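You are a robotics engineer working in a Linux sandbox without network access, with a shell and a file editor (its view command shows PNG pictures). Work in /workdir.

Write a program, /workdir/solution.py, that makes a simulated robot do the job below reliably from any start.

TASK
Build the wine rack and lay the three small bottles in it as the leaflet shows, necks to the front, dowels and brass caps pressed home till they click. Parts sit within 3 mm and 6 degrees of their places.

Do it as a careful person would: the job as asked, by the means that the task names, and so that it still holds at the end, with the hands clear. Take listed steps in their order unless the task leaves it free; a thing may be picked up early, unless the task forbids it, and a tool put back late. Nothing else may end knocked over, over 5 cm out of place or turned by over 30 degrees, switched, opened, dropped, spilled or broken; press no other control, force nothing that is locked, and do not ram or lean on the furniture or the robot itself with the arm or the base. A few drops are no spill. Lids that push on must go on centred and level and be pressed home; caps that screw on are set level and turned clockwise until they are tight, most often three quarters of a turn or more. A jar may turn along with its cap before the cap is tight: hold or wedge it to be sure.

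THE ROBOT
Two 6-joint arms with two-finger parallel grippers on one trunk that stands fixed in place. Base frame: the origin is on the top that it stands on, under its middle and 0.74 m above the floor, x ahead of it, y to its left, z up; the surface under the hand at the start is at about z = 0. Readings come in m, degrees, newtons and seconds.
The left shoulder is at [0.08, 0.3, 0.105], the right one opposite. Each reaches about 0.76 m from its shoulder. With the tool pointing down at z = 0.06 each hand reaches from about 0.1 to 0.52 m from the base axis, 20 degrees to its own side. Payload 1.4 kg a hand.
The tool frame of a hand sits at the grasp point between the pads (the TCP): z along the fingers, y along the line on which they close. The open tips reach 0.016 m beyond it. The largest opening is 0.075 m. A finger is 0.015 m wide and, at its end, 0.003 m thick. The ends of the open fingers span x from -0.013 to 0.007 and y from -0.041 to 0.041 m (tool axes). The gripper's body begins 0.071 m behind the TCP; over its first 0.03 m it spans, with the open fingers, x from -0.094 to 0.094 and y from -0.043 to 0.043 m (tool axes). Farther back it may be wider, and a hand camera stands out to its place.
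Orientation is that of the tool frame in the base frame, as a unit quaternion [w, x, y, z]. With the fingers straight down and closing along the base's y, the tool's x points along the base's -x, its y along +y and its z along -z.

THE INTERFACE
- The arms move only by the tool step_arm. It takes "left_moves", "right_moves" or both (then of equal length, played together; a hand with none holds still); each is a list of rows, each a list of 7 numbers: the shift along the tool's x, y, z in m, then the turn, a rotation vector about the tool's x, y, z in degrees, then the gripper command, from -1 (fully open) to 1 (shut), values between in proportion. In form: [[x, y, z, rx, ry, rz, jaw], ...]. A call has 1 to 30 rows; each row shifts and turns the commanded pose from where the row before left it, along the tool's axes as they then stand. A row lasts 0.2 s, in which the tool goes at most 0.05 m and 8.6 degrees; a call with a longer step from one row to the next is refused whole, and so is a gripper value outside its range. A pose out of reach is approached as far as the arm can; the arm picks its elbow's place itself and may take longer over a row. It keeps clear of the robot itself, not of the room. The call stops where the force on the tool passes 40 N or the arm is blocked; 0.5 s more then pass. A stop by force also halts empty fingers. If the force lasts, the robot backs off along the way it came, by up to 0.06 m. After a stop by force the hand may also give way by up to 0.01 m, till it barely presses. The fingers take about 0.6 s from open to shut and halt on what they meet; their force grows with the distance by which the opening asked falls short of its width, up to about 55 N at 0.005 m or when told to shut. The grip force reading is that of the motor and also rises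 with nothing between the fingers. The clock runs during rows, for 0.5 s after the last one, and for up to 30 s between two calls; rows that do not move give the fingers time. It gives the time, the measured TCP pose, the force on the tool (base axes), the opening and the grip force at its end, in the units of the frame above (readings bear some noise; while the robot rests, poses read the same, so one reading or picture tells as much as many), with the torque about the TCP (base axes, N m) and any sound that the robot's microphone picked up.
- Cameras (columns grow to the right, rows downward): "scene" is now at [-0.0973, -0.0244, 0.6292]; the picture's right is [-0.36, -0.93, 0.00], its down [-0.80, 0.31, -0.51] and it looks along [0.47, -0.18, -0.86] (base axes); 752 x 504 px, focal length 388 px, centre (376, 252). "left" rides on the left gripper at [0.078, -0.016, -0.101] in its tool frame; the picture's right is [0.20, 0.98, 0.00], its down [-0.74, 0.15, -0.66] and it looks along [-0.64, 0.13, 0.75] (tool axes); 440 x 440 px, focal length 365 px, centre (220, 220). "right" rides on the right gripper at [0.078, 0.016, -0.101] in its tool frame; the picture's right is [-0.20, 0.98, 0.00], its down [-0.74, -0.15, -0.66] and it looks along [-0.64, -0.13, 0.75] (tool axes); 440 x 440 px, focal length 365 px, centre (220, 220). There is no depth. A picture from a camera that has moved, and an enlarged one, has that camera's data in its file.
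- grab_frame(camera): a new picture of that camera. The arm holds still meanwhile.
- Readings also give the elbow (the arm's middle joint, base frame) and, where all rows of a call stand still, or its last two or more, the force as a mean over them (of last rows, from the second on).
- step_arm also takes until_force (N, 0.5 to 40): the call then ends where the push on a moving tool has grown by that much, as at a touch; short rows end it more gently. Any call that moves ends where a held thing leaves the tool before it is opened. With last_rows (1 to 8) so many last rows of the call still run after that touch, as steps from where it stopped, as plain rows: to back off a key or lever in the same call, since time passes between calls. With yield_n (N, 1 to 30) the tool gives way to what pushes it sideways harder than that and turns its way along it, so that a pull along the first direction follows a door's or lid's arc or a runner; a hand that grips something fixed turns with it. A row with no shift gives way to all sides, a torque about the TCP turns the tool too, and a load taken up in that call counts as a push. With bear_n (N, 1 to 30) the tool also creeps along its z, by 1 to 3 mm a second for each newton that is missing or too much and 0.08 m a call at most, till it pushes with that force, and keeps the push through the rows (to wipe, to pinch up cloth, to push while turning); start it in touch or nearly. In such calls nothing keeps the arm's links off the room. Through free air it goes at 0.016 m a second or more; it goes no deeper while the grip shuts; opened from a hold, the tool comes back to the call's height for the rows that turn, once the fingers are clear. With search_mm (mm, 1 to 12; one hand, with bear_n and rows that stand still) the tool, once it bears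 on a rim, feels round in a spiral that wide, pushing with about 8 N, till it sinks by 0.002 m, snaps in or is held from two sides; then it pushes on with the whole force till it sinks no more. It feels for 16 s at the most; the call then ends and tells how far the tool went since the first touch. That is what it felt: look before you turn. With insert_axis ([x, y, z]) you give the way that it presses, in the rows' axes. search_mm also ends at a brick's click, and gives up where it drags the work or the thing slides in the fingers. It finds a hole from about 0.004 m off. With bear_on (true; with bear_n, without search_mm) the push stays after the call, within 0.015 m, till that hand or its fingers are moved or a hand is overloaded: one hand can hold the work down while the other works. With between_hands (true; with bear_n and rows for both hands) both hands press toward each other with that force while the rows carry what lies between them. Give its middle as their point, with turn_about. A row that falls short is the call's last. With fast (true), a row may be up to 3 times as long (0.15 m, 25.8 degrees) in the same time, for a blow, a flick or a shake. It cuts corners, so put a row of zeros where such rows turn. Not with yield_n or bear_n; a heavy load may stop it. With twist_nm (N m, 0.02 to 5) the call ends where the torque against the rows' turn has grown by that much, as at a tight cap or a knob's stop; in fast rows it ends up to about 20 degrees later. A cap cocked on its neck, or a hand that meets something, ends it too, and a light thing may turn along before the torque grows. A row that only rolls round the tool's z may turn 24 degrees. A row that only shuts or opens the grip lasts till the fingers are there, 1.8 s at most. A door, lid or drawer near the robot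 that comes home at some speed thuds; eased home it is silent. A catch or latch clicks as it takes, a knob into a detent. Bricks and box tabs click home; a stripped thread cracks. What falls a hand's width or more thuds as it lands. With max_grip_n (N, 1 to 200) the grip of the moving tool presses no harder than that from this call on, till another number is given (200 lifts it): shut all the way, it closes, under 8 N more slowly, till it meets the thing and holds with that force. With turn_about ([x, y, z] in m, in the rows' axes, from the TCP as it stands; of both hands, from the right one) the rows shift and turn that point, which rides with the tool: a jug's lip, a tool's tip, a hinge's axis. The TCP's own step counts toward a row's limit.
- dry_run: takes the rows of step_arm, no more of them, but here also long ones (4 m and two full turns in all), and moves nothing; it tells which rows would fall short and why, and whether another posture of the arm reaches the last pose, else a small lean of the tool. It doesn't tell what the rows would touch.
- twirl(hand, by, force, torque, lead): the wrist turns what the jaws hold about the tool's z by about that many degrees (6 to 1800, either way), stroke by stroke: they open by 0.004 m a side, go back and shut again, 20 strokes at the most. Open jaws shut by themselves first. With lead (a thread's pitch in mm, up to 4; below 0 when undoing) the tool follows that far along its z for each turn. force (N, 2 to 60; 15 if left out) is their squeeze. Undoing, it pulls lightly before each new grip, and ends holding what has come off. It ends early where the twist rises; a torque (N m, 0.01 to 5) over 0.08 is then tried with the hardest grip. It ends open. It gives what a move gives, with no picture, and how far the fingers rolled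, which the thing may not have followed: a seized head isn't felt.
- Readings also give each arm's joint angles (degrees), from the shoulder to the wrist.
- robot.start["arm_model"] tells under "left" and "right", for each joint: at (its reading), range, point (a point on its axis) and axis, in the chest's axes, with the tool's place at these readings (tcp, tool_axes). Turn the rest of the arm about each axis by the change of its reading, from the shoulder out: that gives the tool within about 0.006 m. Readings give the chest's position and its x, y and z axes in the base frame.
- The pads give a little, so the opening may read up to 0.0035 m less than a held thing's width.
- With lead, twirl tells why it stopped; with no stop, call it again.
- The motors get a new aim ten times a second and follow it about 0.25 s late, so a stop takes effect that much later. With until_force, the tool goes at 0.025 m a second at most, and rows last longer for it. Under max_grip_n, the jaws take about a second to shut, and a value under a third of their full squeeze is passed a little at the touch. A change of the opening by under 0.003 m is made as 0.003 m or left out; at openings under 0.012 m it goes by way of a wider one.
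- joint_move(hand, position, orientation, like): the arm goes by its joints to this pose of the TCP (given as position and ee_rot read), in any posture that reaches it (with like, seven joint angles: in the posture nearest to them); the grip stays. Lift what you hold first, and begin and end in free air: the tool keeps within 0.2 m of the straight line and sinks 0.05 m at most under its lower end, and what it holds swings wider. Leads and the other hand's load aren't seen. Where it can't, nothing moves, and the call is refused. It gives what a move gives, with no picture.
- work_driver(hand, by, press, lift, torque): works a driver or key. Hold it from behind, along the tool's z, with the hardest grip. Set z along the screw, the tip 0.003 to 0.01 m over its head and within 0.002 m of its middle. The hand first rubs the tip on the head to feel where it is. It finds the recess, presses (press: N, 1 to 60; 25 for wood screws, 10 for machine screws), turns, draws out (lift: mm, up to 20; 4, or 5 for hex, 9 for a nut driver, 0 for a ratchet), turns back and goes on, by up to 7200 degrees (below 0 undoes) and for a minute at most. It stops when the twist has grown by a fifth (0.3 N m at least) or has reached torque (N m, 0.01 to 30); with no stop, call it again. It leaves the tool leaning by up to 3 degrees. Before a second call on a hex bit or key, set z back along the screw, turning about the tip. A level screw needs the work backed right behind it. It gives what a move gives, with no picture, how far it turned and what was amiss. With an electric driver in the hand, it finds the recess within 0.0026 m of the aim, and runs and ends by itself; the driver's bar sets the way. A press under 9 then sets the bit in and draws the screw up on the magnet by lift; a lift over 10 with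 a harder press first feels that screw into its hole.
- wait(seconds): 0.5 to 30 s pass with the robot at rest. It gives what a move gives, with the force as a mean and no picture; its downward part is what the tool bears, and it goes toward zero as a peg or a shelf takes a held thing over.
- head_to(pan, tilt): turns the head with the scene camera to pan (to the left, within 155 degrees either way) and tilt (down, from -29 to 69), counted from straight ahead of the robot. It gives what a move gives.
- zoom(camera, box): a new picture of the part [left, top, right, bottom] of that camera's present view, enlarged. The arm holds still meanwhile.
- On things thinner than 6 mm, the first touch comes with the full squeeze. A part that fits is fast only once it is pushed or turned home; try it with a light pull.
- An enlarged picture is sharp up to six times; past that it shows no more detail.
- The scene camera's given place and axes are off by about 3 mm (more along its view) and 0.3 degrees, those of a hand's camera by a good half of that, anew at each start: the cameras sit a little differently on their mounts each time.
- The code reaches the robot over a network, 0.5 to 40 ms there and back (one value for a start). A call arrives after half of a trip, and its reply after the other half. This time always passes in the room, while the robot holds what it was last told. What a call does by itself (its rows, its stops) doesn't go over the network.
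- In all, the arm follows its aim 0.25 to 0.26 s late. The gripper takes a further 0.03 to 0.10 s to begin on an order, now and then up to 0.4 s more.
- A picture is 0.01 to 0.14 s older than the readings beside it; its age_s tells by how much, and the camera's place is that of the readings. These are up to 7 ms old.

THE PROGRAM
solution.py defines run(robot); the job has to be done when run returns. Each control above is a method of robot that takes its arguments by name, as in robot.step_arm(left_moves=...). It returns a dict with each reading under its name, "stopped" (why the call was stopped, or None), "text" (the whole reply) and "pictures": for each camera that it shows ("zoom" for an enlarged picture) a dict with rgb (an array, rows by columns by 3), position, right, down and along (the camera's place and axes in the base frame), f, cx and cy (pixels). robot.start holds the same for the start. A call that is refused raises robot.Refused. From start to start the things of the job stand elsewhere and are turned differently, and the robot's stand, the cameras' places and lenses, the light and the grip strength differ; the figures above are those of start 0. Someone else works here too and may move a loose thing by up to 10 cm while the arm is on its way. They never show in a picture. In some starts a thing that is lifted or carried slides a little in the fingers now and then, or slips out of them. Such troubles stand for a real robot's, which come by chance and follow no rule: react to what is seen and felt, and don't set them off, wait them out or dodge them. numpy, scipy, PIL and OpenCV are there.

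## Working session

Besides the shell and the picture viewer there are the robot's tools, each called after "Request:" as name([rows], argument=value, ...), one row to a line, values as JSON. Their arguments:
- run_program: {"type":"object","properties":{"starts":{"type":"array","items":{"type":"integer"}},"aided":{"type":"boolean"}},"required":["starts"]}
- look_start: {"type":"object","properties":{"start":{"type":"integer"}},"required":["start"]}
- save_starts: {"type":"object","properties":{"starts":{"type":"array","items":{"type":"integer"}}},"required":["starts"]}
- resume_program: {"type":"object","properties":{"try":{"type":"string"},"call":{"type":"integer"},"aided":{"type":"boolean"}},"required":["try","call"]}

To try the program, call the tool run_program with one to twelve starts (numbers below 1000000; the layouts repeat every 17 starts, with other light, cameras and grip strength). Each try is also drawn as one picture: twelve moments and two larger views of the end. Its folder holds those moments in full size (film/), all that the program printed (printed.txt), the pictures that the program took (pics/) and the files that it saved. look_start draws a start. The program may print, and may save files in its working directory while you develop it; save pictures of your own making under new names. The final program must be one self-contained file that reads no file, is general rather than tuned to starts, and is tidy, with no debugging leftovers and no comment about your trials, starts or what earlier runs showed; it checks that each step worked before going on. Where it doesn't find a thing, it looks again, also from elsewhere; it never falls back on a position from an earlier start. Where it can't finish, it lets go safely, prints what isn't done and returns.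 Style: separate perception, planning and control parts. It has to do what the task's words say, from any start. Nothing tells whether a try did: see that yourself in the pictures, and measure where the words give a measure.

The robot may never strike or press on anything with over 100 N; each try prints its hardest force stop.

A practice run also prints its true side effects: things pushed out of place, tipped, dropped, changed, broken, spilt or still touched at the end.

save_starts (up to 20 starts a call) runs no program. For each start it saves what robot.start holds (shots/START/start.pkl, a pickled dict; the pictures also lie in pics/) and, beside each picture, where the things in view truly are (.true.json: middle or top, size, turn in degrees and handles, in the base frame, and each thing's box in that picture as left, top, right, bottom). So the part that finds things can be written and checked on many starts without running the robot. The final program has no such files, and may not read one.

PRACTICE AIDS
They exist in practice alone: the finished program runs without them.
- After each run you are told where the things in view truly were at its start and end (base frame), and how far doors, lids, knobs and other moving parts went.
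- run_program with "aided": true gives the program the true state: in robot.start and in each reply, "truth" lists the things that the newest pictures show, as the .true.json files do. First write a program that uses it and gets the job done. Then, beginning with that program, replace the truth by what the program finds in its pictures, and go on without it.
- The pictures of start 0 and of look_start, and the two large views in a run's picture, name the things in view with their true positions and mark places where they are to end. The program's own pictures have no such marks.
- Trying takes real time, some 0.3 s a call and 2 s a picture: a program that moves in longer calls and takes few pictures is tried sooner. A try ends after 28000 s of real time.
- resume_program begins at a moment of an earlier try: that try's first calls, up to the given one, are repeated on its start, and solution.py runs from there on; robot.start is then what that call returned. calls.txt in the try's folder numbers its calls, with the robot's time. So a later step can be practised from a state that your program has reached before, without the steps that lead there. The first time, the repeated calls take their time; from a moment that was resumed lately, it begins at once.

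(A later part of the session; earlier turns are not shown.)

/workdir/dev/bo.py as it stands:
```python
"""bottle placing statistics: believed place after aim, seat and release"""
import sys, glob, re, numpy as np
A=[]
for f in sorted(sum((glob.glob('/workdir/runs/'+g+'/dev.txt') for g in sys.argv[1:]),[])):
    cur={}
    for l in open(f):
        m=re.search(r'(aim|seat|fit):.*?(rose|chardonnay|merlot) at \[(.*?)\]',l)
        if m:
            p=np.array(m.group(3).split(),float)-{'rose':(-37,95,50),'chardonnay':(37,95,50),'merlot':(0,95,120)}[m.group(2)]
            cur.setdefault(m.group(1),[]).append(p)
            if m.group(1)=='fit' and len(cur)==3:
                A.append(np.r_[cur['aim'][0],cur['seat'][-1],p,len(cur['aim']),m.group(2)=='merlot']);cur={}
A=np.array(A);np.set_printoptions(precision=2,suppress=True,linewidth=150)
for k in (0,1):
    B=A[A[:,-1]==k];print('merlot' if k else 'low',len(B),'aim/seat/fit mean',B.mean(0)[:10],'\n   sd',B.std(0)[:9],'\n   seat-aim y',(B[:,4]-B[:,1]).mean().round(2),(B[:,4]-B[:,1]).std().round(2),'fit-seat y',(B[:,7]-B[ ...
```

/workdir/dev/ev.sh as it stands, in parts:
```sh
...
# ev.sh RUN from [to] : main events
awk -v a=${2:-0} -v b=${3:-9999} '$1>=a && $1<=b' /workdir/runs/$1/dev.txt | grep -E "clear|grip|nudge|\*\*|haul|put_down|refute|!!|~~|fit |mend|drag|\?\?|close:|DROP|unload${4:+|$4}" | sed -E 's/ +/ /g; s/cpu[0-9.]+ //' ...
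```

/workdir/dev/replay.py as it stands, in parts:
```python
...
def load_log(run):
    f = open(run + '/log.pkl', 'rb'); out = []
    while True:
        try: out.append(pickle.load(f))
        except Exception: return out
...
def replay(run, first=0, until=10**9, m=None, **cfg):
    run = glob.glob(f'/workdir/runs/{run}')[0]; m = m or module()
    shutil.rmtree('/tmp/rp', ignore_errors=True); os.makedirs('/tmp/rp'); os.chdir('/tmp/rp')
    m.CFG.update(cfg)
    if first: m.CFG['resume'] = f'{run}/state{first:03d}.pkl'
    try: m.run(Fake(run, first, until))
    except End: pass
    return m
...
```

Request:
run_program(starts=[597,598,599,600,601,611])

```text
start 597: the program ran to its end; ended at 1197 s after 934 calls; force stops 0; side effects: none; picture: runs/038_start597/film.png
truly, at the start (base frame, m): limestone plinth middle [0.31, -0.161, 0.008], turned 158.0 degrees; rack post middle [0.263, 0.218, 0.051], turned -90.0 degrees; rack post middle [0.263, 0.156, 0.051], turned -90.0 degrees; rack post middle [0.263, 0.094, 0.051], turned -90.0 degrees; rack post middle [0.265, -0.047, 0.025], turned -10.0 degrees; two bottle back rail middle [0.313, 0.125, 0.019], turned -90.0 degrees; two bottle neck rail middle [0.361, 0.125, 0.025], turned -90.0 degrees; one bottle back rail middle [0.409, 0.125, 0.019], turned -90.0 degrees; one bottle neck rail middle [0.457, 0.125, 0.025], turned -90.0 degrees; small merlot bottle middle [0.375, -0.425, 0.043], turned -90.0 degrees; small chardonnay bottle middle [0.375, -0.345, 0.043], turned -90.0 degrees; beech dowel middle [0.212, 0.218, 0.035], turned -90.0 degrees; brass post cap middle [0.223, -0.332, 0.02], turned -90.0 degrees; beech dowel middle [0.212, 0.156, 0.035], turned -90.0 degrees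; beech dowel middle [0.212, 0.094, 0.035], turned -90.0 degrees; beech dowel middle [0.193, -0.035, 0.006], turned 67.0 degrees
truly, at the end (base frame, m): limestone plinth middle [0.293, -0.151, 0.008], turned -92.0 degrees; rack post middle [0.23, -0.243, 0.078], turned 180.0 degrees; rack post middle [0.351, -0.248, 0.078], turned -152.0 degrees; rack post middle [0.236, -0.054, 0.078], turned -90.0 degrees; rack post middle [0.356, -0.058, 0.078], turned 160.0 degrees; two bottle back rail middle [0.353, -0.153, 0.026], turned -92.0 degrees; two bottle neck rail middle [0.233, -0.148, 0.032], turned 88.0 degrees; one bottle back rail middle [0.353, -0.153, 0.096], turned -92.0 degrees; one bottle neck rail middle [0.233, -0.148, 0.102], turned -92.0 degrees; small merlot bottle middle [0.292, -0.151, 0.12], turned -92.0 degrees; small rose bottle middle [0.295, -0.114, 0.05], turned -92.0 degrees; small chardonnay bottle middle [0.293, -0.188, 0.05], turned -92.0 degrees; brass post cap middle [0.23, -0.243, 0.117], turned -15.0 degrees; brass post cap middle [0.356, -0.058, 0.117], turned -15.0 degrees; brass post cap middle [0.236, -0.054, 0.117], turned -91.0 degrees; brass post cap middle [0.351, -0.248, 0.117], turned -30.0 degrees
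Trouble: the low neck rail is not where it was.
The rack is built and the three bottles lie in it.
done 19 troubles 1 t 1196.6 cpu 134 MB 554

start 598: the program ran to its end; ended at 946 s after 754 calls; force stops 0; side effects: none; picture: runs/038_start598/film.png
truly, at the start (base frame, m): limestone plinth middle [0.311, -0.185, 0.008], turned -177.0 degrees; rack post middle [0.263, 0.218, 0.051], turned -90.0 degrees; rack post middle [0.262, 0.175, 0.051], turned -124.0 degrees; rack post middle [0.263, 0.094, 0.051], turned -90.0 degrees; rack post middle [0.399, -0.053, 0.042], turned -104.0 degrees; two bottle back rail middle [0.318, 0.218, 0.019], turned 93.0 degrees; two bottle neck rail middle [0.361, 0.125, 0.025], turned -90.0 degrees; one bottle back rail middle [0.409, 0.125, 0.019], turned -90.0 degrees; one bottle neck rail middle [0.463, 0.139, 0.025], turned -96.0 degrees; small merlot bottle middle [0.368, -0.432, 0.043], turned -93.0 degrees; small chardonnay bottle middle [0.373, -0.352, 0.043], turned -93.0 degrees; beech dowel middle [0.212, 0.218, 0.035], turned -90.0 degrees; brass post cap middle [0.222, -0.33, 0.02], turned -93.0 degrees; beech dowel middle [0.212, 0.156, 0.035], turned -90.0 degrees; beech dowel middle [0.212, 0.094, 0.035], turned -90.0 degrees; beech dowel middle [0.212, 0.032, 0.035], turned -90.0 degrees
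truly, at the end (base frame, m): limestone plinth middle [0.291, -0.152, 0.008], turned -92.0 degrees; rack post middle [0.227, -0.244, 0.078], turned -179.0 degrees; rack post middle [0.349, -0.249, 0.078], turned 147.0 degrees; rack post middle [0.355, -0.06, 0.078], turned -107.0 degrees; rack post middle [0.235, -0.054, 0.078], turned -60.0 degrees; two bottle back rail middle [0.352, -0.155, 0.026], turned 88.0 degrees; two bottle neck rail middle [0.231, -0.149, 0.032], turned -92.0 degrees; one bottle back rail middle [0.352, -0.154, 0.096], turned -92.0 degrees; one bottle neck rail middle [0.231, -0.149, 0.102], turned -92.0 degrees; small merlot bottle middle [0.293, -0.152, 0.12], turned -92.0 degrees; small rose bottle middle [0.292, -0.115, 0.05], turned -93.0 degrees; small chardonnay bottle middle [0.29, -0.189, 0.05], turned -93.0 degrees; brass post cap middle [0.355, -0.06, 0.117], turned -3.0 degrees; brass post cap middle [0.235, -0.054, 0.117], turned 12.0 degrees; brass post cap middle [0.349, -0.249, 0.117], turned -32.0 degrees; brass post cap middle [0.227, -0.244, 0.117], turned -19.0 degrees
The rack is built and the three bottles lie in it.
done 19 troubles 0 t 945.7 cpu 88 MB 559

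start 599: the program ran to its end; ended at 856 s after 691 calls; force stops 0; side effects: none; picture: runs/038_start599/film.png
truly, at the start (base frame, m): limestone plinth middle [0.296, -0.207, 0.008], turned -86.0 degrees; rack post middle [0.257, 0.147, 0.051], turned -87.0 degrees; rack post middle [0.255, 0.089, 0.051], turned 19.0 degrees; rack post middle [0.176, 0.173, 0.042], turned 20.0 degrees; rack post middle [0.241, -0.09, 0.026], turned 70.0 degrees; two bottle back rail middle [0.313, 0.075, 0.019], turned -90.0 degrees; two bottle neck rail middle [0.361, 0.075, 0.025], turned -90.0 degrees; one bottle back rail middle [0.409, 0.075, 0.019], turned -90.0 degrees; one bottle neck rail middle [0.457, 0.075, 0.025], turned -90.0 degrees; small merlot bottle middle [0.375, -0.471, 0.043], turned -89.0 degrees; small rose bottle middle [0.376, -0.551, 0.043], turned -89.0 degrees; small chardonnay bottle middle [0.373, -0.391, 0.043], turned -89.0 degrees; beech dowel middle [0.212, 0.168, 0.035], turned -90.0 degrees; beech dowel middle [0.212, 0.106, 0.035], turned -90.0 degrees; beech dowel middle [0.212, 0.044, 0.035], turned -90.0 degrees; brass post cap middle [0.223, -0.505, 0.02], turned -89.0 degrees
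truly, at the end (base frame, m): limestone plinth middle [0.297, -0.207, 0.008], turned -86.0 degrees; rack post middle [0.23, -0.116, 0.078], turned -117.0 degrees; rack post middle [0.363, -0.299, 0.078], turned -72.0 degrees; rack post middle [0.244, -0.306, 0.078], turned -86.0 degrees; rack post middle [0.349, -0.109, 0.078], turned -84.0 degrees; two bottle back rail middle [0.356, -0.203, 0.026], turned -86.0 degrees; two bottle neck rail middle [0.237, -0.212, 0.032], turned -86.0 degrees; one bottle back rail middle [0.356, -0.204, 0.096], turned -86.0 degrees; one bottle neck rail middle [0.237, -0.211, 0.102], turned -86.0 degrees; small merlot bottle middle [0.297, -0.208, 0.12], turned -86.0 degrees; small rose bottle middle [0.294, -0.171, 0.05], turned -86.0 degrees; small chardonnay bottle middle [0.3, -0.244, 0.05], turned -86.0 degrees; brass post cap middle [0.349, -0.109, 0.117], turned 165.0 degrees; brass post cap middle [0.363, -0.299, 0.117], turned -44.0 degrees; brass post cap middle [0.23, -0.116, 0.117], turned 16.0 degrees; brass post cap middle [0.244, -0.306, 0.117], turned -73.0 degrees
The rack is built and the three bottles lie in it.
done 19 troubles 0 t 856.2 cpu 87 MB 620

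start 600: the program ran to its end; ended at 1266 s after 959 calls; force stops 0; side effects: none; picture: runs/038_start600/film.png
truly, at the start (base frame, m): limestone plinth middle [0.246, -0.099, 0.008], turned -89.0 degrees; rack post middle [0.125, 0.199, 0.042], turned 65.0 degrees; rack post middle [0.187, 0.275, 0.051], turned 9.0 degrees; rack post middle [0.213, 0.144, 0.051], turned -90.0 degrees; rack post middle [0.39, -0.002, 0.042], turned -124.0 degrees; two bottle back rail middle [0.263, 0.175, 0.019], turned -90.0 degrees; two bottle neck rail middle [0.311, 0.175, 0.025], turned -90.0 degrees; one bottle back rail middle [0.359, 0.175, 0.019], turned -90.0 degrees; one bottle neck rail middle [0.446, 0.259, 0.022], turned 77.0 degrees; small merlot bottle middle [0.32, -0.375, 0.043], turned -91.0 degrees; small rose bottle middle [0.319, -0.455, 0.043], turned -91.0 degrees; small chardonnay bottle middle [0.321, -0.295, 0.043], turned -91.0 degrees; beech dowel middle [0.13, 0.234, 0.006], turned 179.0 degrees; brass post cap middle [0.169, -0.28, 0.02], turned -91.0 degrees; beech dowel middle [0.162, 0.206, 0.035], turned -90.0 degrees; beech dowel middle [0.162, 0.144, 0.035], turned -90.0 degrees
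truly, at the end (base frame, m): limestone plinth middle [0.246, -0.099, 0.008], turned -89.0 degrees; rack post middle [0.308, -0.193, 0.078], turned 36.0 degrees; rack post middle [0.187, -0.195, 0.078], turned -80.0 degrees; rack post middle [0.183, -0.005, 0.078], turned -121.0 degrees; rack post middle [0.304, -0.002, 0.078], turned -127.0 degrees; two bottle back rail middle [0.305, -0.097, 0.026], turned -89.0 degrees; two bottle neck rail middle [0.185, -0.1, 0.032], turned -89.0 degrees; one bottle back rail middle [0.306, -0.097, 0.096], turned -89.0 degrees; one bottle neck rail middle [0.185, -0.1, 0.102], turned -89.0 degrees; small merlot bottle middle [0.246, -0.099, 0.12], turned -89.0 degrees; small rose bottle middle [0.247, -0.061, 0.05], turned -89.0 degrees; small chardonnay bottle middle [0.247, -0.135, 0.05], turned -89.0 degrees; brass post cap middle [0.304, -0.002, 0.117], turned -16.0 degrees; brass post cap middle [0.183, -0.005, 0.117], turned 103.0 degrees; brass post cap middle [0.308, -0.193, 0.117], turned 29.0 degrees; brass post cap middle [0.187, -0.195, 0.117], turned 74.0 degrees
Trouble: there is no way to fit the dowel.
Trouble: stopped in row 9 (left hand): the held thing left the tool; the commanded pose is now the measured one.
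The rack is built and the three bottles lie in it.
done 19 troubles 2 t 1266.0 cpu 153 MB 523

start 601: the program ran to its end; ended at 1128 s after 926 calls; force stops 0; side effects: none; picture: runs/038_start601/film.png
truly, at the start (base frame, m): limestone plinth middle [0.199, -0.111, 0.008], turned 10.0 degrees; rack post middle [0.263, 0.218, 0.051], turned -90.0 degrees; rack post middle [0.257, 0.163, 0.051], turned -67.0 degrees; rack post middle [0.263, 0.094, 0.051], turned -90.0 degrees; rack post middle [0.263, 0.032, 0.051], turned -90.0 degrees; two bottle back rail middle [0.313, 0.125, 0.019], turned -90.0 degrees; two bottle neck rail middle [0.361, 0.125, 0.025], turned -90.0 degrees; one bottle back rail middle [0.409, 0.125, 0.019], turned -90.0 degrees; one bottle neck rail middle [0.457, 0.125, 0.025], turned -90.0 degrees; small merlot bottle middle [0.375, -0.425, 0.043], turned -90.0 degrees; small rose bottle middle [0.375, -0.505, 0.043], turned -90.0 degrees; small chardonnay bottle middle [0.375, -0.345, 0.043], turned -90.0 degrees; beech dowel middle [0.212, 0.218, 0.035], turned -90.0 degrees; brass post cap middle [0.223, -0.332, 0.02], turned -90.0 degrees; beech dowel middle [0.212, 0.156, 0.035], turned -90.0 degrees; beech dowel middle [0.212, 0.094, 0.035], turned -90.0 degrees
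truly, at the end (base frame, m): limestone plinth middle [0.295, -0.149, 0.008], turned 89.0 degrees; rack post middle [0.233, -0.244, 0.078], turned 180.0 degrees; rack post middle [0.355, -0.245, 0.078], turned -142.0 degrees; rack post middle [0.236, -0.053, 0.078], turned -90.0 degrees; rack post middle [0.355, -0.055, 0.078], turned -109.0 degrees; two bottle back rail middle [0.355, -0.15, 0.026], turned -90.0 degrees; two bottle neck rail middle [0.235, -0.149, 0.032], turned -91.0 degrees; one bottle back rail middle [0.354, -0.15, 0.096], turned -90.0 degrees; one bottle neck rail middle [0.235, -0.148, 0.102], turned -91.0 degrees; small merlot bottle middle [0.295, -0.149, 0.12], turned -91.0 degrees; small rose bottle middle [0.295, -0.112, 0.05], turned -91.0 degrees; small chardonnay bottle middle [0.295, -0.186, 0.05], turned -91.0 degrees; brass post cap middle [0.355, -0.055, 0.117], turned 0.0 degrees; brass post cap middle [0.236, -0.053, 0.117], turned 30.0 degrees; brass post cap middle [0.355, -0.245, 0.117], turned 42.0 degrees; brass post cap middle [0.233, -0.244, 0.117], turned 45.0 degrees
Trouble: the fingers did not get down to the low back rail.
The rack is built and the three bottles lie in it.
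done 19 troubles 1 t 1127.8 cpu 104 MB 637

start 611: the program ran to its end; ended at 1205 s after 981 calls; force stops 0; side effects: none; picture: runs/038_start611/film.png
truly, at the start (base frame, m): limestone plinth middle [0.218, -0.129, 0.008], turned 171.0 degrees; rack post middle [0.263, 0.189, 0.051], turned 73.0 degrees; rack post middle [0.177, 0.14, 0.042], turned 111.0 degrees; rack post middle [0.176, 0.093, 0.042], turned 36.0 degrees; rack post middle [0.263, 0.032, 0.051], turned -90.0 degrees; two bottle back rail middle [0.313, 0.125, 0.019], turned -90.0 degrees; two bottle neck rail middle [0.361, 0.125, 0.025], turned -90.0 degrees; one bottle back rail middle [0.409, 0.125, 0.019], turned -90.0 degrees; one bottle neck rail middle [0.457, 0.125, 0.025], turned -90.0 degrees; small merlot bottle middle [0.375, -0.425, 0.043], turned -90.0 degrees; small chardonnay bottle middle [0.375, -0.345, 0.043], turned -90.0 degrees; beech dowel middle [0.212, 0.218, 0.035], turned -90.0 degrees; brass post cap middle [0.223, -0.332, 0.02], turned -90.0 degrees; beech dowel middle [0.212, 0.156, 0.035], turned -90.0 degrees; beech dowel middle [0.212, 0.094, 0.035], turned -90.0 degrees; beech dowel middle [0.224, 0.007, 0.015], turned 63.0 degrees
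truly, at the end (base frame, m): limestone plinth middle [0.295, -0.146, 0.008], turned -91.0 degrees; rack post middle [0.233, -0.239, 0.078], turned -17.0 degrees; rack post middle [0.356, -0.241, 0.078], turned 36.0 degrees; rack post middle [0.237, -0.049, 0.078], turned 21.0 degrees; rack post middle [0.355, -0.051, 0.078], turned -105.0 degrees; two bottle back rail middle [0.355, -0.146, 0.026], turned -90.0 degrees; two bottle neck rail middle [0.235, -0.144, 0.032], turned -91.0 degrees; one bottle back rail middle [0.355, -0.146, 0.096], turned -90.0 degrees; one bottle neck rail middle [0.235, -0.144, 0.102], turned -91.0 degrees; small merlot bottle middle [0.294, -0.145, 0.12], turned -91.0 degrees; small rose bottle middle [0.296, -0.108, 0.05], turned -91.0 degrees; small chardonnay bottle middle [0.295, -0.182, 0.05], turned -91.0 degrees; brass post cap middle [0.355, -0.051, 0.117], turned 0.0 degrees; brass post cap middle [0.237, -0.049, 0.117], turned 18.0 degrees; brass post cap middle [0.356, -0.241, 0.117], turned 164.0 degrees; brass post cap middle [0.233, -0.239, 0.117], turned 68.0 degrees
Trouble: the fingers missed the dowel.
Trouble: the fingers did not get down to the top back rail.
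The rack is built and the three bottles lie in it.
done 19 troubles 2 t 1204.6 cpu 131 MB 614
```

```bash
cd /workdir; cp -r src src_bak15; python dev/bo.py '038*'; python dev/th.py '038*' 'low rail' | tail -n +6 | sed -E 's#/-?[0-9.]+##g' | cut -c1-230; python dev/th.py '038*' 'top rail' | tail -n +6 | sed -E 's#/-?[0-9.]+##g' | cut -c1-230; grep "\*\*\|?? flaw" runs/038*/dev.txt | sed -E 's/ +/ /g; s#runs/038_start##; s#/dev.txt##' | cut -c1-150
```

```text
low 12 aim/seat/fit mean [-0.17  0.67  3.72 -0.15  0.64 -0.42 -0.16  0.37 -0.11  1.67] 
   sd [0.21 0.5  1.02 0.49 0.5  0.48 0.51 0.47 0.25] 
   seat-aim y -0.02 0.6 fit-seat y -0.27 0.21 worst [-0.5 -0.3  0.   0.9  0.9  1.2]
merlot 6 aim/seat/fit mean [ 0.27 -0.02  5.1   0.27  0.5  -1.12  0.38 -0.07 -0.48  1.17] 
   sd [0.18 0.2  0.44 0.29 0.24 0.71 0.69 0.58 0.27] 
   seat-aim y 0.52 0.25 fit-seat y -0.57 0.52 worst [-0.8 -0.8 -0.1  0.1  0.5  0.7]
038_start597 212 L:52.2 p3:50.8 p7:45.3 L:50.4 p3:51.5 p7:47.5 L:51.3 L:46.0 fit:16.5
038_start597 320 L:51.9 L:51.2 L:39.3 p2:16.2 FAIL:0.0
038_start598 184 L:51.8 p3:51.9 p7:51.5 L:51.8 p3:51.3 p7:51.2 L:51.3 L:45.4 fit:16.0
038_start598 286 L:50.7 p3:49.2 p7:44.4 L:49.7 p3:49.5 p7:44.2 L:44.8 p2:16.6 fit:16.1
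038_start599 204 L:50.6 p3:49.8 p7:46.1 L:50.6 p3:49.9 p7:46.8 L:46.6 fit:16.2
038_start599 266 L:51.1 p3:51.3 p7:51.2 L:52.5 L:46.4 fit:16.1
038_start600 359 L:50.8 p3:51.2 p7:50.1 L:49.9 p3:49.3 p7:44.4 L:49.9 p3:49.5 p7:45.0 L:48.1 p3:43.8 p2:15.5 fit:15.3
038_start600 444 L:50.3 p3:50.1 p7:49.8 L:49.8 p3:50.1 p7:49.3 L:45.8 fit:15.7
038_start601 308 L:50.0 p3:49.5 p7:46.8 L:49.1 p3:48.5 p7:45.3 L:51.0 L:49.8 p3:48.9 p7:45.0 L:46.7 p3:44.3 fit:15.8
038_start601 451 L:51.7 p3:51.6 p7:50.9 L:51.8 p3:51.9 p7:50.0 L:44.4 fit:16.5
038_start611 331 L:51.2 p3:50.5 p7:49.6 L:51.4 p3:51.1 p7:50.3 L:50.1 p3:50.2 p7:46.7 L:49.2 p3:49.2 p7:44.8 L:48.3 p3:47.8 p7:45.9 L:47.6 p3:46.0 p7:43.2 L:4
038_start611 500 L:51.6 p3:51.4 p7:50.6 L:48.7 p3:47.2 p7:42.7 L:44.1 fit:16.2
038_start597 682 L:118.4 p3:118.3 p7:114.5 L:119.1 p3:119.4 p7:116.4 L:111.6 fit:86.1
038_start597 740 L:118.9 p3:118.1 p7:117.4 L:119.7 L:109.5 fit:86.1
038_start598 517 L:118.0 p3:115.6 p7:97.0 p2:86.5 fit:86.2
038_start598 552 L:118.8 p3:113.8 p7:109.9 L:119.1 p3:117.8 p7:113.2 L:115.2 fit:86.1
038_start599 476 L:115.9 p3:114.9 L:115.7 p3:114.1 p7:112.3 L:112.1 fit:85.5
038_start600 710 L:118.8 p3:116.1 L:113.2 fit:85.5
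038_start600 754 L:118.3 p3:117.1 p7:113.6 L:117.0 p3:115.4 p7:113.5 L:110.4 fit:86.0
038_start601 682 L:118.2 p3:116.2 p7:112.6 L:118.2 p3:117.4 p7:113.1 L:112.9 fit:86.2
038_start601 742 L:119.7 L:119.9 L:110.7 fit:85.9
038_start611 757 L:116.5 p3:114.9 p7:109.3 L:116.3 p3:114.9 p7:111.0 L:110.8 fit:85.7
038_start611 822 L:118.4 L:112.1 fit:85.9
597:363 466s ** the low neck rail is not where it was
597:395 515s ?? flaw is not square dowel1 at [-94.8 -60.3 3.9] ax [-0.2 3.2] 
600:224 322s ** there is no way to fit the dowel
600:649 858s ** stopped in row 9 (left hand): the held thing left the tool; the commanded pose is now the measured one
601:253 330s ** the fingers did not get down to the low back rail
611:135 181s ?? flaw is not square dowel0 at [-94.7 -60.2 4.4] ax [0.3 3.3] 
611:218 285s ** the fingers missed the dowel
611:722 897s ** the fingers did not get down to the top back rail
```

```bash
cd /workdir; s() { awk -v a=$2 -v b=$3 '$1>=a && $1<=b' runs/$1/dev.txt | sed -E 's/ +/ /g; s/cpu[0-9.]+ //' | cut -c1-200; echo ----; }; s 038_start597 345 396; s 038_start600 195 262;  s 038_start601 238 300 | head -20; s 038_start611 205 240 | head -14; s 038_start611 708 750 | head -16
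```

```text
354 454s aim: off 44.3 F [ 4.4 -10.2 1. ] gap 23.5 low_neck at [ 15.7 -96.9 58.8] ax [-3. 8.6] yaw -3.3 
355 456s land: F [ 1.2 -0.5 3.6] gap 23.5 low_neck at [ 13.7 -99.9 39.3] ax [-1.1 9.7] yaw -3.4 
357 457s look left f364 n6 bottle_board 0.40|low_neck 0.81 d[-0.4 -0.2 0.2]
357 457s inhand [-0.2 0.1 19.3] lean 19.7 roll 0.3 
359 462s push: 2 F [-2.7 1.5 3.5] gap 23.5 low_neck at [ 1.1 -77.4 16.2] ax [0.1 3.7] yaw -1.2 
359 462s seat: F [-2.7 1.5 3.5] gap 23.5 low_neck at [ 1.1 -77.4 16.2] ax [0.1 3.7] yaw -1.2 
363 466s look left f364 n11 bottle_board 0.50|low_neck 0.08 d[-0.6 -0.1 0. ]|dowel0 0.74 d[-1.2 -0.7 0.1]|dowel3 0.86 d[-1.4 0.2 0.2]
363 466s ~~ refit low_neck fitted 0.12 [0. 0. 0.] [0. 0. 0.]
363 466s refute low_neck[ 232 -150 33]
363 466s ** the low neck rail is not where it was
363 466s free_hands
365 469s == advance 6 cpu 58 
365 469s survey
377 480s look scene f1000 n23 plinth 0.66 d[-1.2 -0.7 0. ]|low_back 0.88 d[-1.4 -1.3 0. ]|low_neck 0.08 d[-1.1 0.1 0. ]|dowel0 0.82 d[-2.6 -1.2 0. ]|dowel2 0.83 d[ 0. -2.2 -0.2]|dowel3 0.70 d[-2.4 0.6
378 490s survey: lost [] 
378 490s clear post3[149 -9 41] 
378 490s grip post3[149 -9 41] hold(left lean 0 x 0 z 45 slack 9 cost 0.3 head -75 roll 0)
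381 498s look left f364 n6 
384 502s close: F [0.8 1.4 4.2] gap 22.5 tool [149.7 -9.8 45. ]
386 504s look left f364 n8 post3 0.87 d[-0.2 -0.6 -0.2]|dowel1 0.92 d[ 1. -0.3 0. ]
386 504s inhand [ 0.3 -0. 45.1] lean 0.1 roll -0.1 
386 504s put_down left 
389 508s look left f364 n9 post3 0.90 d[ 0.6 -0.6 0.2]
389 508s inhand [ 0.4 -0. 45.1] lean -0.0 roll -0.1 
395 515s look left f364 n8 post3 0.76 d[-0.9 0.7 -0. ]
395 515s == advance 5 cpu 67 
395 515s ?? flaw is not square dowel1 at [-94.8 -60.3 3.9] ax [-0.2 3.2] 
395 515s mend place(dowel -95 -60) hold(right lean 14 x 0 z 37 slack 9 cost 0.0 head 44 roll 2)
395 515s grip dowel1[235 -56 28] hold(right lean 14 x 0 z 37 slack 9 cost 0.0 head 44 roll 2)
----
198 286s look scene f1000 n22 
200 293s survey: lost [] 
200 293s inspect dowel2[135 194 6]
204 297s look left f364 n5 parts_board 0.86|post1 0.98|dowel2 0.81 d[-1.3 -0.5 0.7]|fin 0.12|fin 0.06
205 297s look scene f2025 n2 parts_board 0.75|dowel2 0.79 d[ 0. 0.1 -1.1]
205 297s inspect: dowel2[134 194 4] 
205 297s clear post1[214 142 50] 
205 297s grip post1[214 142 50] hold(left lean 0 x 0 z 45 slack 9 cost 0.4 head -44 roll 0)
210 306s look left f364 n9 
213 310s close: F [2. 1. 4.3] gap 22.5 tool [212.8 142.8 53.8]
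215 312s look left f364 n9 post1 0.87 d[ 0.1 -0.6 -0.3]
215 312s inhand [-1.2 -0.2 44.5] lean 0.0 roll -0.1 
215 312s put_down left 
218 314s look left f364 n9 post1 0.87 d[1.2 0.4 0.5]
218 314s inhand [-1.2 -0.2 44.5] lean 0.1 roll -0.1 
224 322s look left f364 n10 post1 0.87 d[-1.1 -0.1 -0. ]
224 322s == advance 3 cpu 59 
224 322s ** there is no way to fit the dowel
224 322s free_hands
226 325s == advance 3 cpu 59 
226 325s survey
237 334s look scene f1000 n23 
238 340s survey: lost [] 
238 340s inspect dowel2[134 194 4]
242 344s look left f364 n4 parts_board 0.82|dowel2 0.65 d[-0.7 -2.1 2.5]
243 344s look scene f2025 n2 parts_board 0.75|dowel2 0.84 d[-0.4 1.1 0.7]
243 344s inspect: dowel2[135 194 6] 
243 344s nudge dowel2[135 194 6] hold(left lean 102 x -13 z 57 slack 0 cost 4.5 head 59 roll 17) 
247 364s look left f364 n4 parts_board 0.78|dowel2 0.75 d[ 0.3 0.3 -1. ]|fin 0.04|fin 0.11
249 365s look left f364 n4 parts_board 0.74|dowel2 0.78|fin 0.03|fin 0.12
249 365s aim: off 0.6 F [ 1.4 -4.5 1. ] gap 0.0 tool [135.1 227.8 30.3]
255 376s == advance 3 cpu 75 
255 376s survey
----
243 318s look right f364 n9 low_neck 0.05
253 330s ** the fingers did not get down to the low back rail
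253 330s free_hands
255 334s == advance 4 cpu 41 
255 334s survey
273 345s look scene f1000 n23 low_neck 0.19
274 355s survey: lost [] 
274 355s grip low_back[313 128 19] hold(left lean 29 x -101 z 19 slack 5 cost 2.9 head -89 roll 0)
278 362s look left f364 n16 bottle_board 0.57|chardonnay 0.42
280 364s look left f364 n13 parts_board 0.59
281 365s aim: off 0.4 F [-0.1 -2.1 3.9] gap 33.4 tool [312.6 229.3 46.4]
284 369s close: F [-0.5 -1.3 5. ] gap 23.2 tool [310.9 230.2 27.3]
286 370s look left f364 n14 plinth 0.59|chardonnay 0.56|low_back 0.69 d[-0.1 -0.2 -0.5]
286 370s inhand [-102. -0.1 18.3] lean 30.0 roll -0.0 
286 370s put_down left 
289 375s look left f364 n11 bottle_board 0.58|low_back 0.78 d[-0.3 -0. -0.9]|cap0 0.52
289 375s inhand [-102.1 -0.1 18.3] lean 30.0 roll -0.1 
295 383s look left f364 n10 parts_board 0.60|cap0 0.47
295 383s == advance 4 cpu 49 
295 383s grip low_back[150 -10 10] hold(right lean 20 x 0 z 19 slack 9 cost 0.8 head 90 roll 0)
206 272s look right f364 n13 parts_board 0.58|top_neck 0.48
208 274s look right f364 n12 parts_board 0.34|low_back 0.60|post2 0.42|dowel3 0.38
208 274s ~~ refit dowel3 loose 0.67 [14.2 -1.2 0.3] [-0.5 -0.3 -0. ]
211 277s aim: off 0.8 F [-1.7 0. 3.6] gap 19.5 tool [248.9 5.6 43. ]
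217 283s close: F [2.3 3.8 1.4] gap 0.0 tool [248.9 3.6 24.4]
218 285s refute dowel3[235 8 12]
218 285s ** the fingers missed the dowel
218 285s free_hands
220 288s == advance 3 cpu 45 
220 288s survey
237 298s look scene f1000 n22 parts_board 0.21|low_back 0.31|low_neck 0.32|top_back 0.46|top_neck 0.44 d[0.6 0.1 0. ]|post0 0.15|post2 0.08
238 315s survey: lost [] 
238 315s inspect dowel3[220 12 15]
----
713 887s look left f364 n11 top_neck 0.06
722 897s ** the fingers did not get down to the top back rail
722 897s free_hands
724 899s == advance 12 cpu 105 
724 899s survey
741 910s look scene f1000 n19 top_neck 0.14|post1 0.89 d[ 0.7 0.9 -1. ]
742 918s survey: lost [] 
742 918s grip top_back[406 129 19] hold(right lean 20 x -74 z 19 slack 2 cost 7.2 head 89 roll 0)
746 927s look right f364 n6 
748 929s look right f364 n6 
749 930s aim: off 0.4 F [10.9 11.2 3.3] gap 29.4 tool [405.1 56.3 44.2]
----
```

```bash
cd /workdir; s() { awk -v a=$2 -v b=$3 '$1>=a && $1<=b' runs/$1/dev.txt | sed -E 's/ +/ /g; s/cpu[0-9.]+ //' | cut -c1-200; echo ----; }; s 038_start597 336 355 | grep -v inhand; cd dev; python - <<'EOF'
import replay, numpy as np
np.set_printoptions(precision=1, suppress=True, linewidth=200)
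log=replay.load_log('/workdir/runs/038_start597')
for n,name,kw,r in log:
    if 340<=n<=356 and name in('step_arm','joint_move'):
        rows=np.array(kw.get('left_moves',[[0]*7]))
        print(n,name,len(rows),(rows[:,:3].sum(0)*1e3),rows[:,3:6].sum(0),np.array(r['left_position'])*1e3,np.array(r['left_joint angles']),np.array(r['left_force']),r['stopped'],[l for l in r['text'].splitlines() if 'reach' in l or 'short' in l or 'meet' in l])
EOF
```

```text
339 443s look left f364 n9 low_neck 0.84
340 443s look scene f2098 n4 plinth 0.93|low_neck 0.85|dowel1 0.80|dowel3 0.89 d[ 0.2 -0.6 0.1]
343 446s look left f364 n9 low_neck 0.86 d[ 0.9 0.3 -0.8]
344 446s look scene f2114 n4 plinth 0.91|low_neck 0.82|dowel1 0.95|dowel3 0.40
354 454s aim: off 44.3 F [ 4.4 -10.2 1. ] gap 23.5 low_neck at [ 15.7 -96.9 58.8] ax [-3. 8.6] yaw -3.3 
355 456s land: F [ 1.2 -0.5 3.6] gap 23.5 low_neck at [ 13.7 -99.9 39.3] ax [-1.1 9.7] yaw -3.4 
----
341 step_arm 5 [ -9.4 -29.5  -9.2] [-1.5 -1.8  0. ] [ 240.  -152.7   75.7] [ 67.6  41.3   0.   59.4  60.   82.6 -21.4] [  9.7 -13.5   3. ] None []
342 step_arm 1 [0. 0. 0.] [0. 0. 0.] [ 239.9 -152.7   75.7] [ 67.6  41.3   0.   59.4  59.9  82.6 -21.3] [  9.9 -12.8   1.5] None []
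345 step_arm 2 [-4.6 -8.6  1.1] [ 2.9 -1.3  1.9] [ 238.8 -153.    75.5] [ 67.7  40.9   0.   60.1  59.3  82.3 -21.5] [ 7.  -9.5  0.2] None []
346 step_arm 1 [0. 0. 0.] [0. 0. 0.] [ 238.7 -153.    75.5] [ 67.7  40.9   0.   60.1  59.4  82.3 -21.5] [ 6.7 -8.2 -1.1] None []
347 step_arm 2 [-4.1 -9.3  0.9] [ 3.  -1.3  0.8] [ 237.3 -154.1   75.7] [ 67.8  40.9   0.   60.2  59.3  81.7 -21.7] [ 7.4 -8.6 -1.3] None []
348 step_arm 1 [0. 0. 0.] [0. 0. 0.] [ 237.2 -154.2   75.8] [ 67.8  40.9   0.   60.2  59.2  81.7 -21.8] [ 7.2 -9.1  0. ] None []
349 step_arm 2 [-3.4 -7.6  0.9] [ 2.5 -1.1  0.6] [ 236.3 -154.8   75.7] [ 67.6  40.9   0.   60.2  59.1  80.9 -22.1] [ 6.7 -7.3  0. ] None []
350 step_arm 1 [0. 0. 0.] [0. 0. 0.] [ 236.3 -154.9   75.8] [ 67.6  40.9   0.   60.2  59.1  80.9 -22.1] [ 7.  -7.4 -0.4] None []
351 step_arm 2 [-2.3 -5.5  0.8] [ 1.6 -0.6  0.1] [ 234.5 -156.    76.5] [ 67.6  40.8   0.   60.2  59.   80.1 -22.4] [ 8.6 -8.4 -0.3] None []
352 step_arm 1 [0. 0. 0.] [0. 0. 0.] [ 234.3 -156.2   76.6] [ 67.6  40.8   0.   60.2  59.   80.  -22.4] [ 8.8 -8.   0.2] None []
353 step_arm 2 [ 3.2 -7.9 -0.4] [ 1.4  0.7 -2.8] [ 216.2 -161.7   81.9] [ 68.2  40.3   0.   60.3  59.2  75.5 -21.5] [ 6.5 -9.7  2. ] None []
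354 step_arm 1 [0. 0. 0.] [0. 0. 0.] [ 193.6 -168.6   84.8] [ 69.6  40.2   0.   60.3  59.3  71.2 -21.5] [  4.4 -10.2   1. ] None []
355 step_arm 8 [15.7  4.5 41.1] [ 1.4  3.1 -1.3] [ 190.9 -167.4   64.1] [ 69.7  42.3   0.   61.2  58.6  70.8 -21.5] [ 1.2 -0.5  3.6] None []
356 step_arm 2 [ -5.3   2.6 -15.1] [-1.3 -0.7  0.7] [ 191.4 -167.    64.4] [ 69.6  42.2   0.   61.3  58.5  70.8 -21.5] [-2.4  5.7 -2.5] None []
```

```bash
cd /workdir; grep -h "aim: off" runs/03[1-8]*/dev.txt | sed -E 's/.*aim: off ([0-9.]+).*/\1/' | sort -n | awk '{a[NR]=$1} END{print NR, a[int(NR*.5)], a[int(NR*.9)], a[int(NR*.99)], a[NR-8],a[NR-7],a[NR-6],a[NR-5],a[NR-4],a[NR-3],a[NR-2], a[NR-1], a[NR]}'; grep "aim: off" runs/03[1-8]*/dev.txt | sed -E 's/ +/ /g' | awk '$5>2.9' | cut -c1-190; cd dev; python - <<'EOF'
import replay, numpy as np
np.set_printoptions(precision=1, suppress=True, linewidth=200)
log=replay.load_log('/workdir/runs/038_start597')
for n,name,kw,r in log:
    if 328<=n<=341 and name in('step_arm','joint_move'):
        rows=np.array(kw.get('left_moves',[[0]*7]))
        print(n,name,len(rows),(rows[:,:3].sum(0)*1e3),rows[:,3:6].sum(0),np.array(r['left_position'])*1e3,np.array(r['left_joint angles']),np.array(r['left_force']))
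EOF
awk '$1>=320 && $1<=338' ../runs/038_start597/dev.txt | grep "aim\|land" | sed -E 's/ +/ /g' | cut -c1-150
```

```text
1615 0.6 1.3 2.6 4.2 4.2 4.3 4.4 4.5 4.7 4.8 42.2 44.3
runs/031_start462/dev.txt:499 668s aim: off 3.2 F [ 4.5 -6.7 1.3] gap 23.4 top_neck at [ -1.9 -61.2 122. ] ax [0.7 0.7] yaw -0.1 err [2. 2.1 0.7]
runs/032_start473/dev.txt:482 648s aim: off 42.2 F [-3.8 -8.4 20.7] gap 51.5 chardonnay at [79.5 92.5 72.7] ax [-1.7 -2.4] err [-0.4 3.4 1.8]
runs/032_start475/dev.txt:595 791s aim: off 4.5 F [ 5.5 -12.5 4.8] gap 23.6 top_neck at [ 4.8 -60. 125.1] ax [-0.8 0.4] yaw -0.7 err [-0.5 3.1 0.9]
runs/032_start478/dev.txt:520 683s aim: off 3.3 F [ 7.3 -8. 1.8] gap 23.5 top_back at [ 3.4 60.7 133.5] ax [-0.7 -0.7] yaw 0.6 err [-2.3 4.2 0.5]
runs/032_start480/dev.txt:245 348s aim: off 3.2 F [ 3.8 -0.2 11.8] gap 51.3 rose at [-33.9 95.5 62.5] ax [-0.3 -0.3] err [-3.2 4. 1. ]
runs/033_start508/dev.txt:444 608s aim: off 4.4 F [ 4.4 -9.2 1.8] gap 23.8 top_neck at [ 4. -59.1 134.7] ax [-1.7 -0.4] yaw 0.2 
runs/034_start553/dev.txt:418 562s aim: off 4.2 F [-1.9 0.8 -5.7] gap 23.7 top_neck at [ -3.4 -62.1 128.4] ax [0.4 0.7] yaw 0.1 
runs/034_start560/dev.txt:483 654s aim: off 3.4 F [ 7.5 -8.8 2.7] gap 23.7 top_back at [ -2.6 57.7 130.7] ax [-0.1 -0. ] yaw 1.3 
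runs/035_start564/dev.txt:195 281s aim: off 4.2 F [ 1.4 -0.2 0.9] gap 23.5 low_back at [ 2.2 60.3 56.5] ax [-0.5 -0.2] yaw -0.3 
runs/035_start568/dev.txt:487 671s aim: off 3.4 F [ 3.3 -3.2 -2. ] gap 23.6 top_neck at [ 2.8 -59.2 131.4] ax [-0.8 -0.4] yaw 0.3 
runs/035_start574/dev.txt:590 823s aim: off 4.7 F [-0.3 3.5 -5.4] gap 23.7 top_neck at [ -4. -62.6 135. ] ax [ 0. -0.1] yaw -0.0 
runs/037_start591/dev.txt:716 912s aim: off 4.3 F [-1.5 1. -0.1] gap 23.6 top_neck at [ 3.9 -58.4 128.5] ax [-1. 0.2] yaw 0.3 
runs/038_start597/dev.txt:354 454s aim: off 44.3 F [ 4.4 -10.2 1. ] gap 23.5 low_neck at [ 15.7 -96.9 58.8] ax [-3. 8.6] yaw -3.3 
runs/038_start597/dev.txt:752 976s aim: off 4.8 F [-1.5 1.4 -4.3] gap 23.6 top_neck at [ -3.7 -64.2 133.4] ax [0.4 0.7] yaw -0.8 
329 step_arm 3 [-3.4 -0.4 -9.3] [ 0.  0. -0.] [ 230.9 -155.4   82.5] [ 68.   40.    0.   60.3  59.6  79.9 -22.8] [-4.9  8.9 -4.4]
330 step_arm 3 [-0.5 -5.  -2.6] [-1.3 -0.6  1.1] [ 228.1 -153.9   77.5] [ 68.4  39.6   0.   62.1  58.5  80.3 -22.8] [  6.2 -13.7   3. ]
331 step_arm 3 [ -6.7   0.2 -13.3] [-0.6 -0.6  0.3] [ 228.4 -156.    85.5] [ 68.7  39.5   0.   60.4  59.6  81.1 -22.8] [ 2.7 -2.1 -3.9]
332 step_arm 2 [-1.  -4.1  0.3] [ 1.4 -0.4 -0. ] [ 227.4 -156.    85.4] [ 68.7  39.5   0.   60.4  59.6  80.9 -22.8] [ 1.  -1.  -5.2]
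333 step_arm 8 [20.5  0.2 47.1] [ 1.8  4.2 -0.8] [ 226.9 -159.1   75.2] [ 68.8  40.6   0.   60.9  58.4  80.5 -22.8] [ 5.2 -8.8 11.9]
334 step_arm 2 [-10.9   5.  -21. ] [-1.4 -2.3  0.1] [ 228.1 -158.9   76.3] [ 68.7  40.5   0.   60.9  58.4  80.5 -22.8] [ 0.6 -1.2  1.3]
336 step_arm 3 [-3.4 -0.3 -9.4] [-0. -0.  0.] [ 227.3 -156.9   79.5] [ 68.6  40.5   0.   60.2  59.6  80.5 -22.8] [-4.1  7.7 -5.6]
337 step_arm 2 [12.7  6.6 -6.7] [-1.2  1.2 -2.7] [ 230.6 -153.5   78.2] [ 68.2  40.3   0.   60.6  59.7  81.  -22.4] [  5.  -13.9   2.2]
338 step_arm 6 [-4.6 22.8 10.2] [ 1.2 -0.2  1.4] [ 254.4 -153.6   84.6] [ 65.6  42.8   0.   55.   62.6  80.2 -24.6] [-7.6 14.4 -6. ]
341 step_arm 5 [ -9.4 -29.5  -9.2] [-1.5 -1.8  0. ] [ 240.  -152.7   75.7] [ 67.6  41.3   0.   59.4  60.   82.6 -21.4] [  9.7 -13.5   3. ]
325 428s aim: off 0.5 F [-1.3 -0.1 2. ] gap 23.5 low_neck at [ 0.3 -61.2 54.4] ax [0.4 0.4] yaw -0.9 
326 430s land: F [ 2.7 -9.2 9.1] gap 23.5 low_neck at [ 2.5 -61.1 51.9] ax [-0.1 0.5] yaw -1.0 
332 436s aim: off 1.1 F [ 1. -1. -5.2] gap 23.5 low_neck at [ 1.5 -61.3 61.5] ax [ 0. -0.4] yaw -0.9 
333 438s land: F [ 5.2 -8.8 11.9] gap 23.5 low_neck at [ 4.2 -61.9 51.2] ax [0.2 0.1] yaw -1.1 
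```

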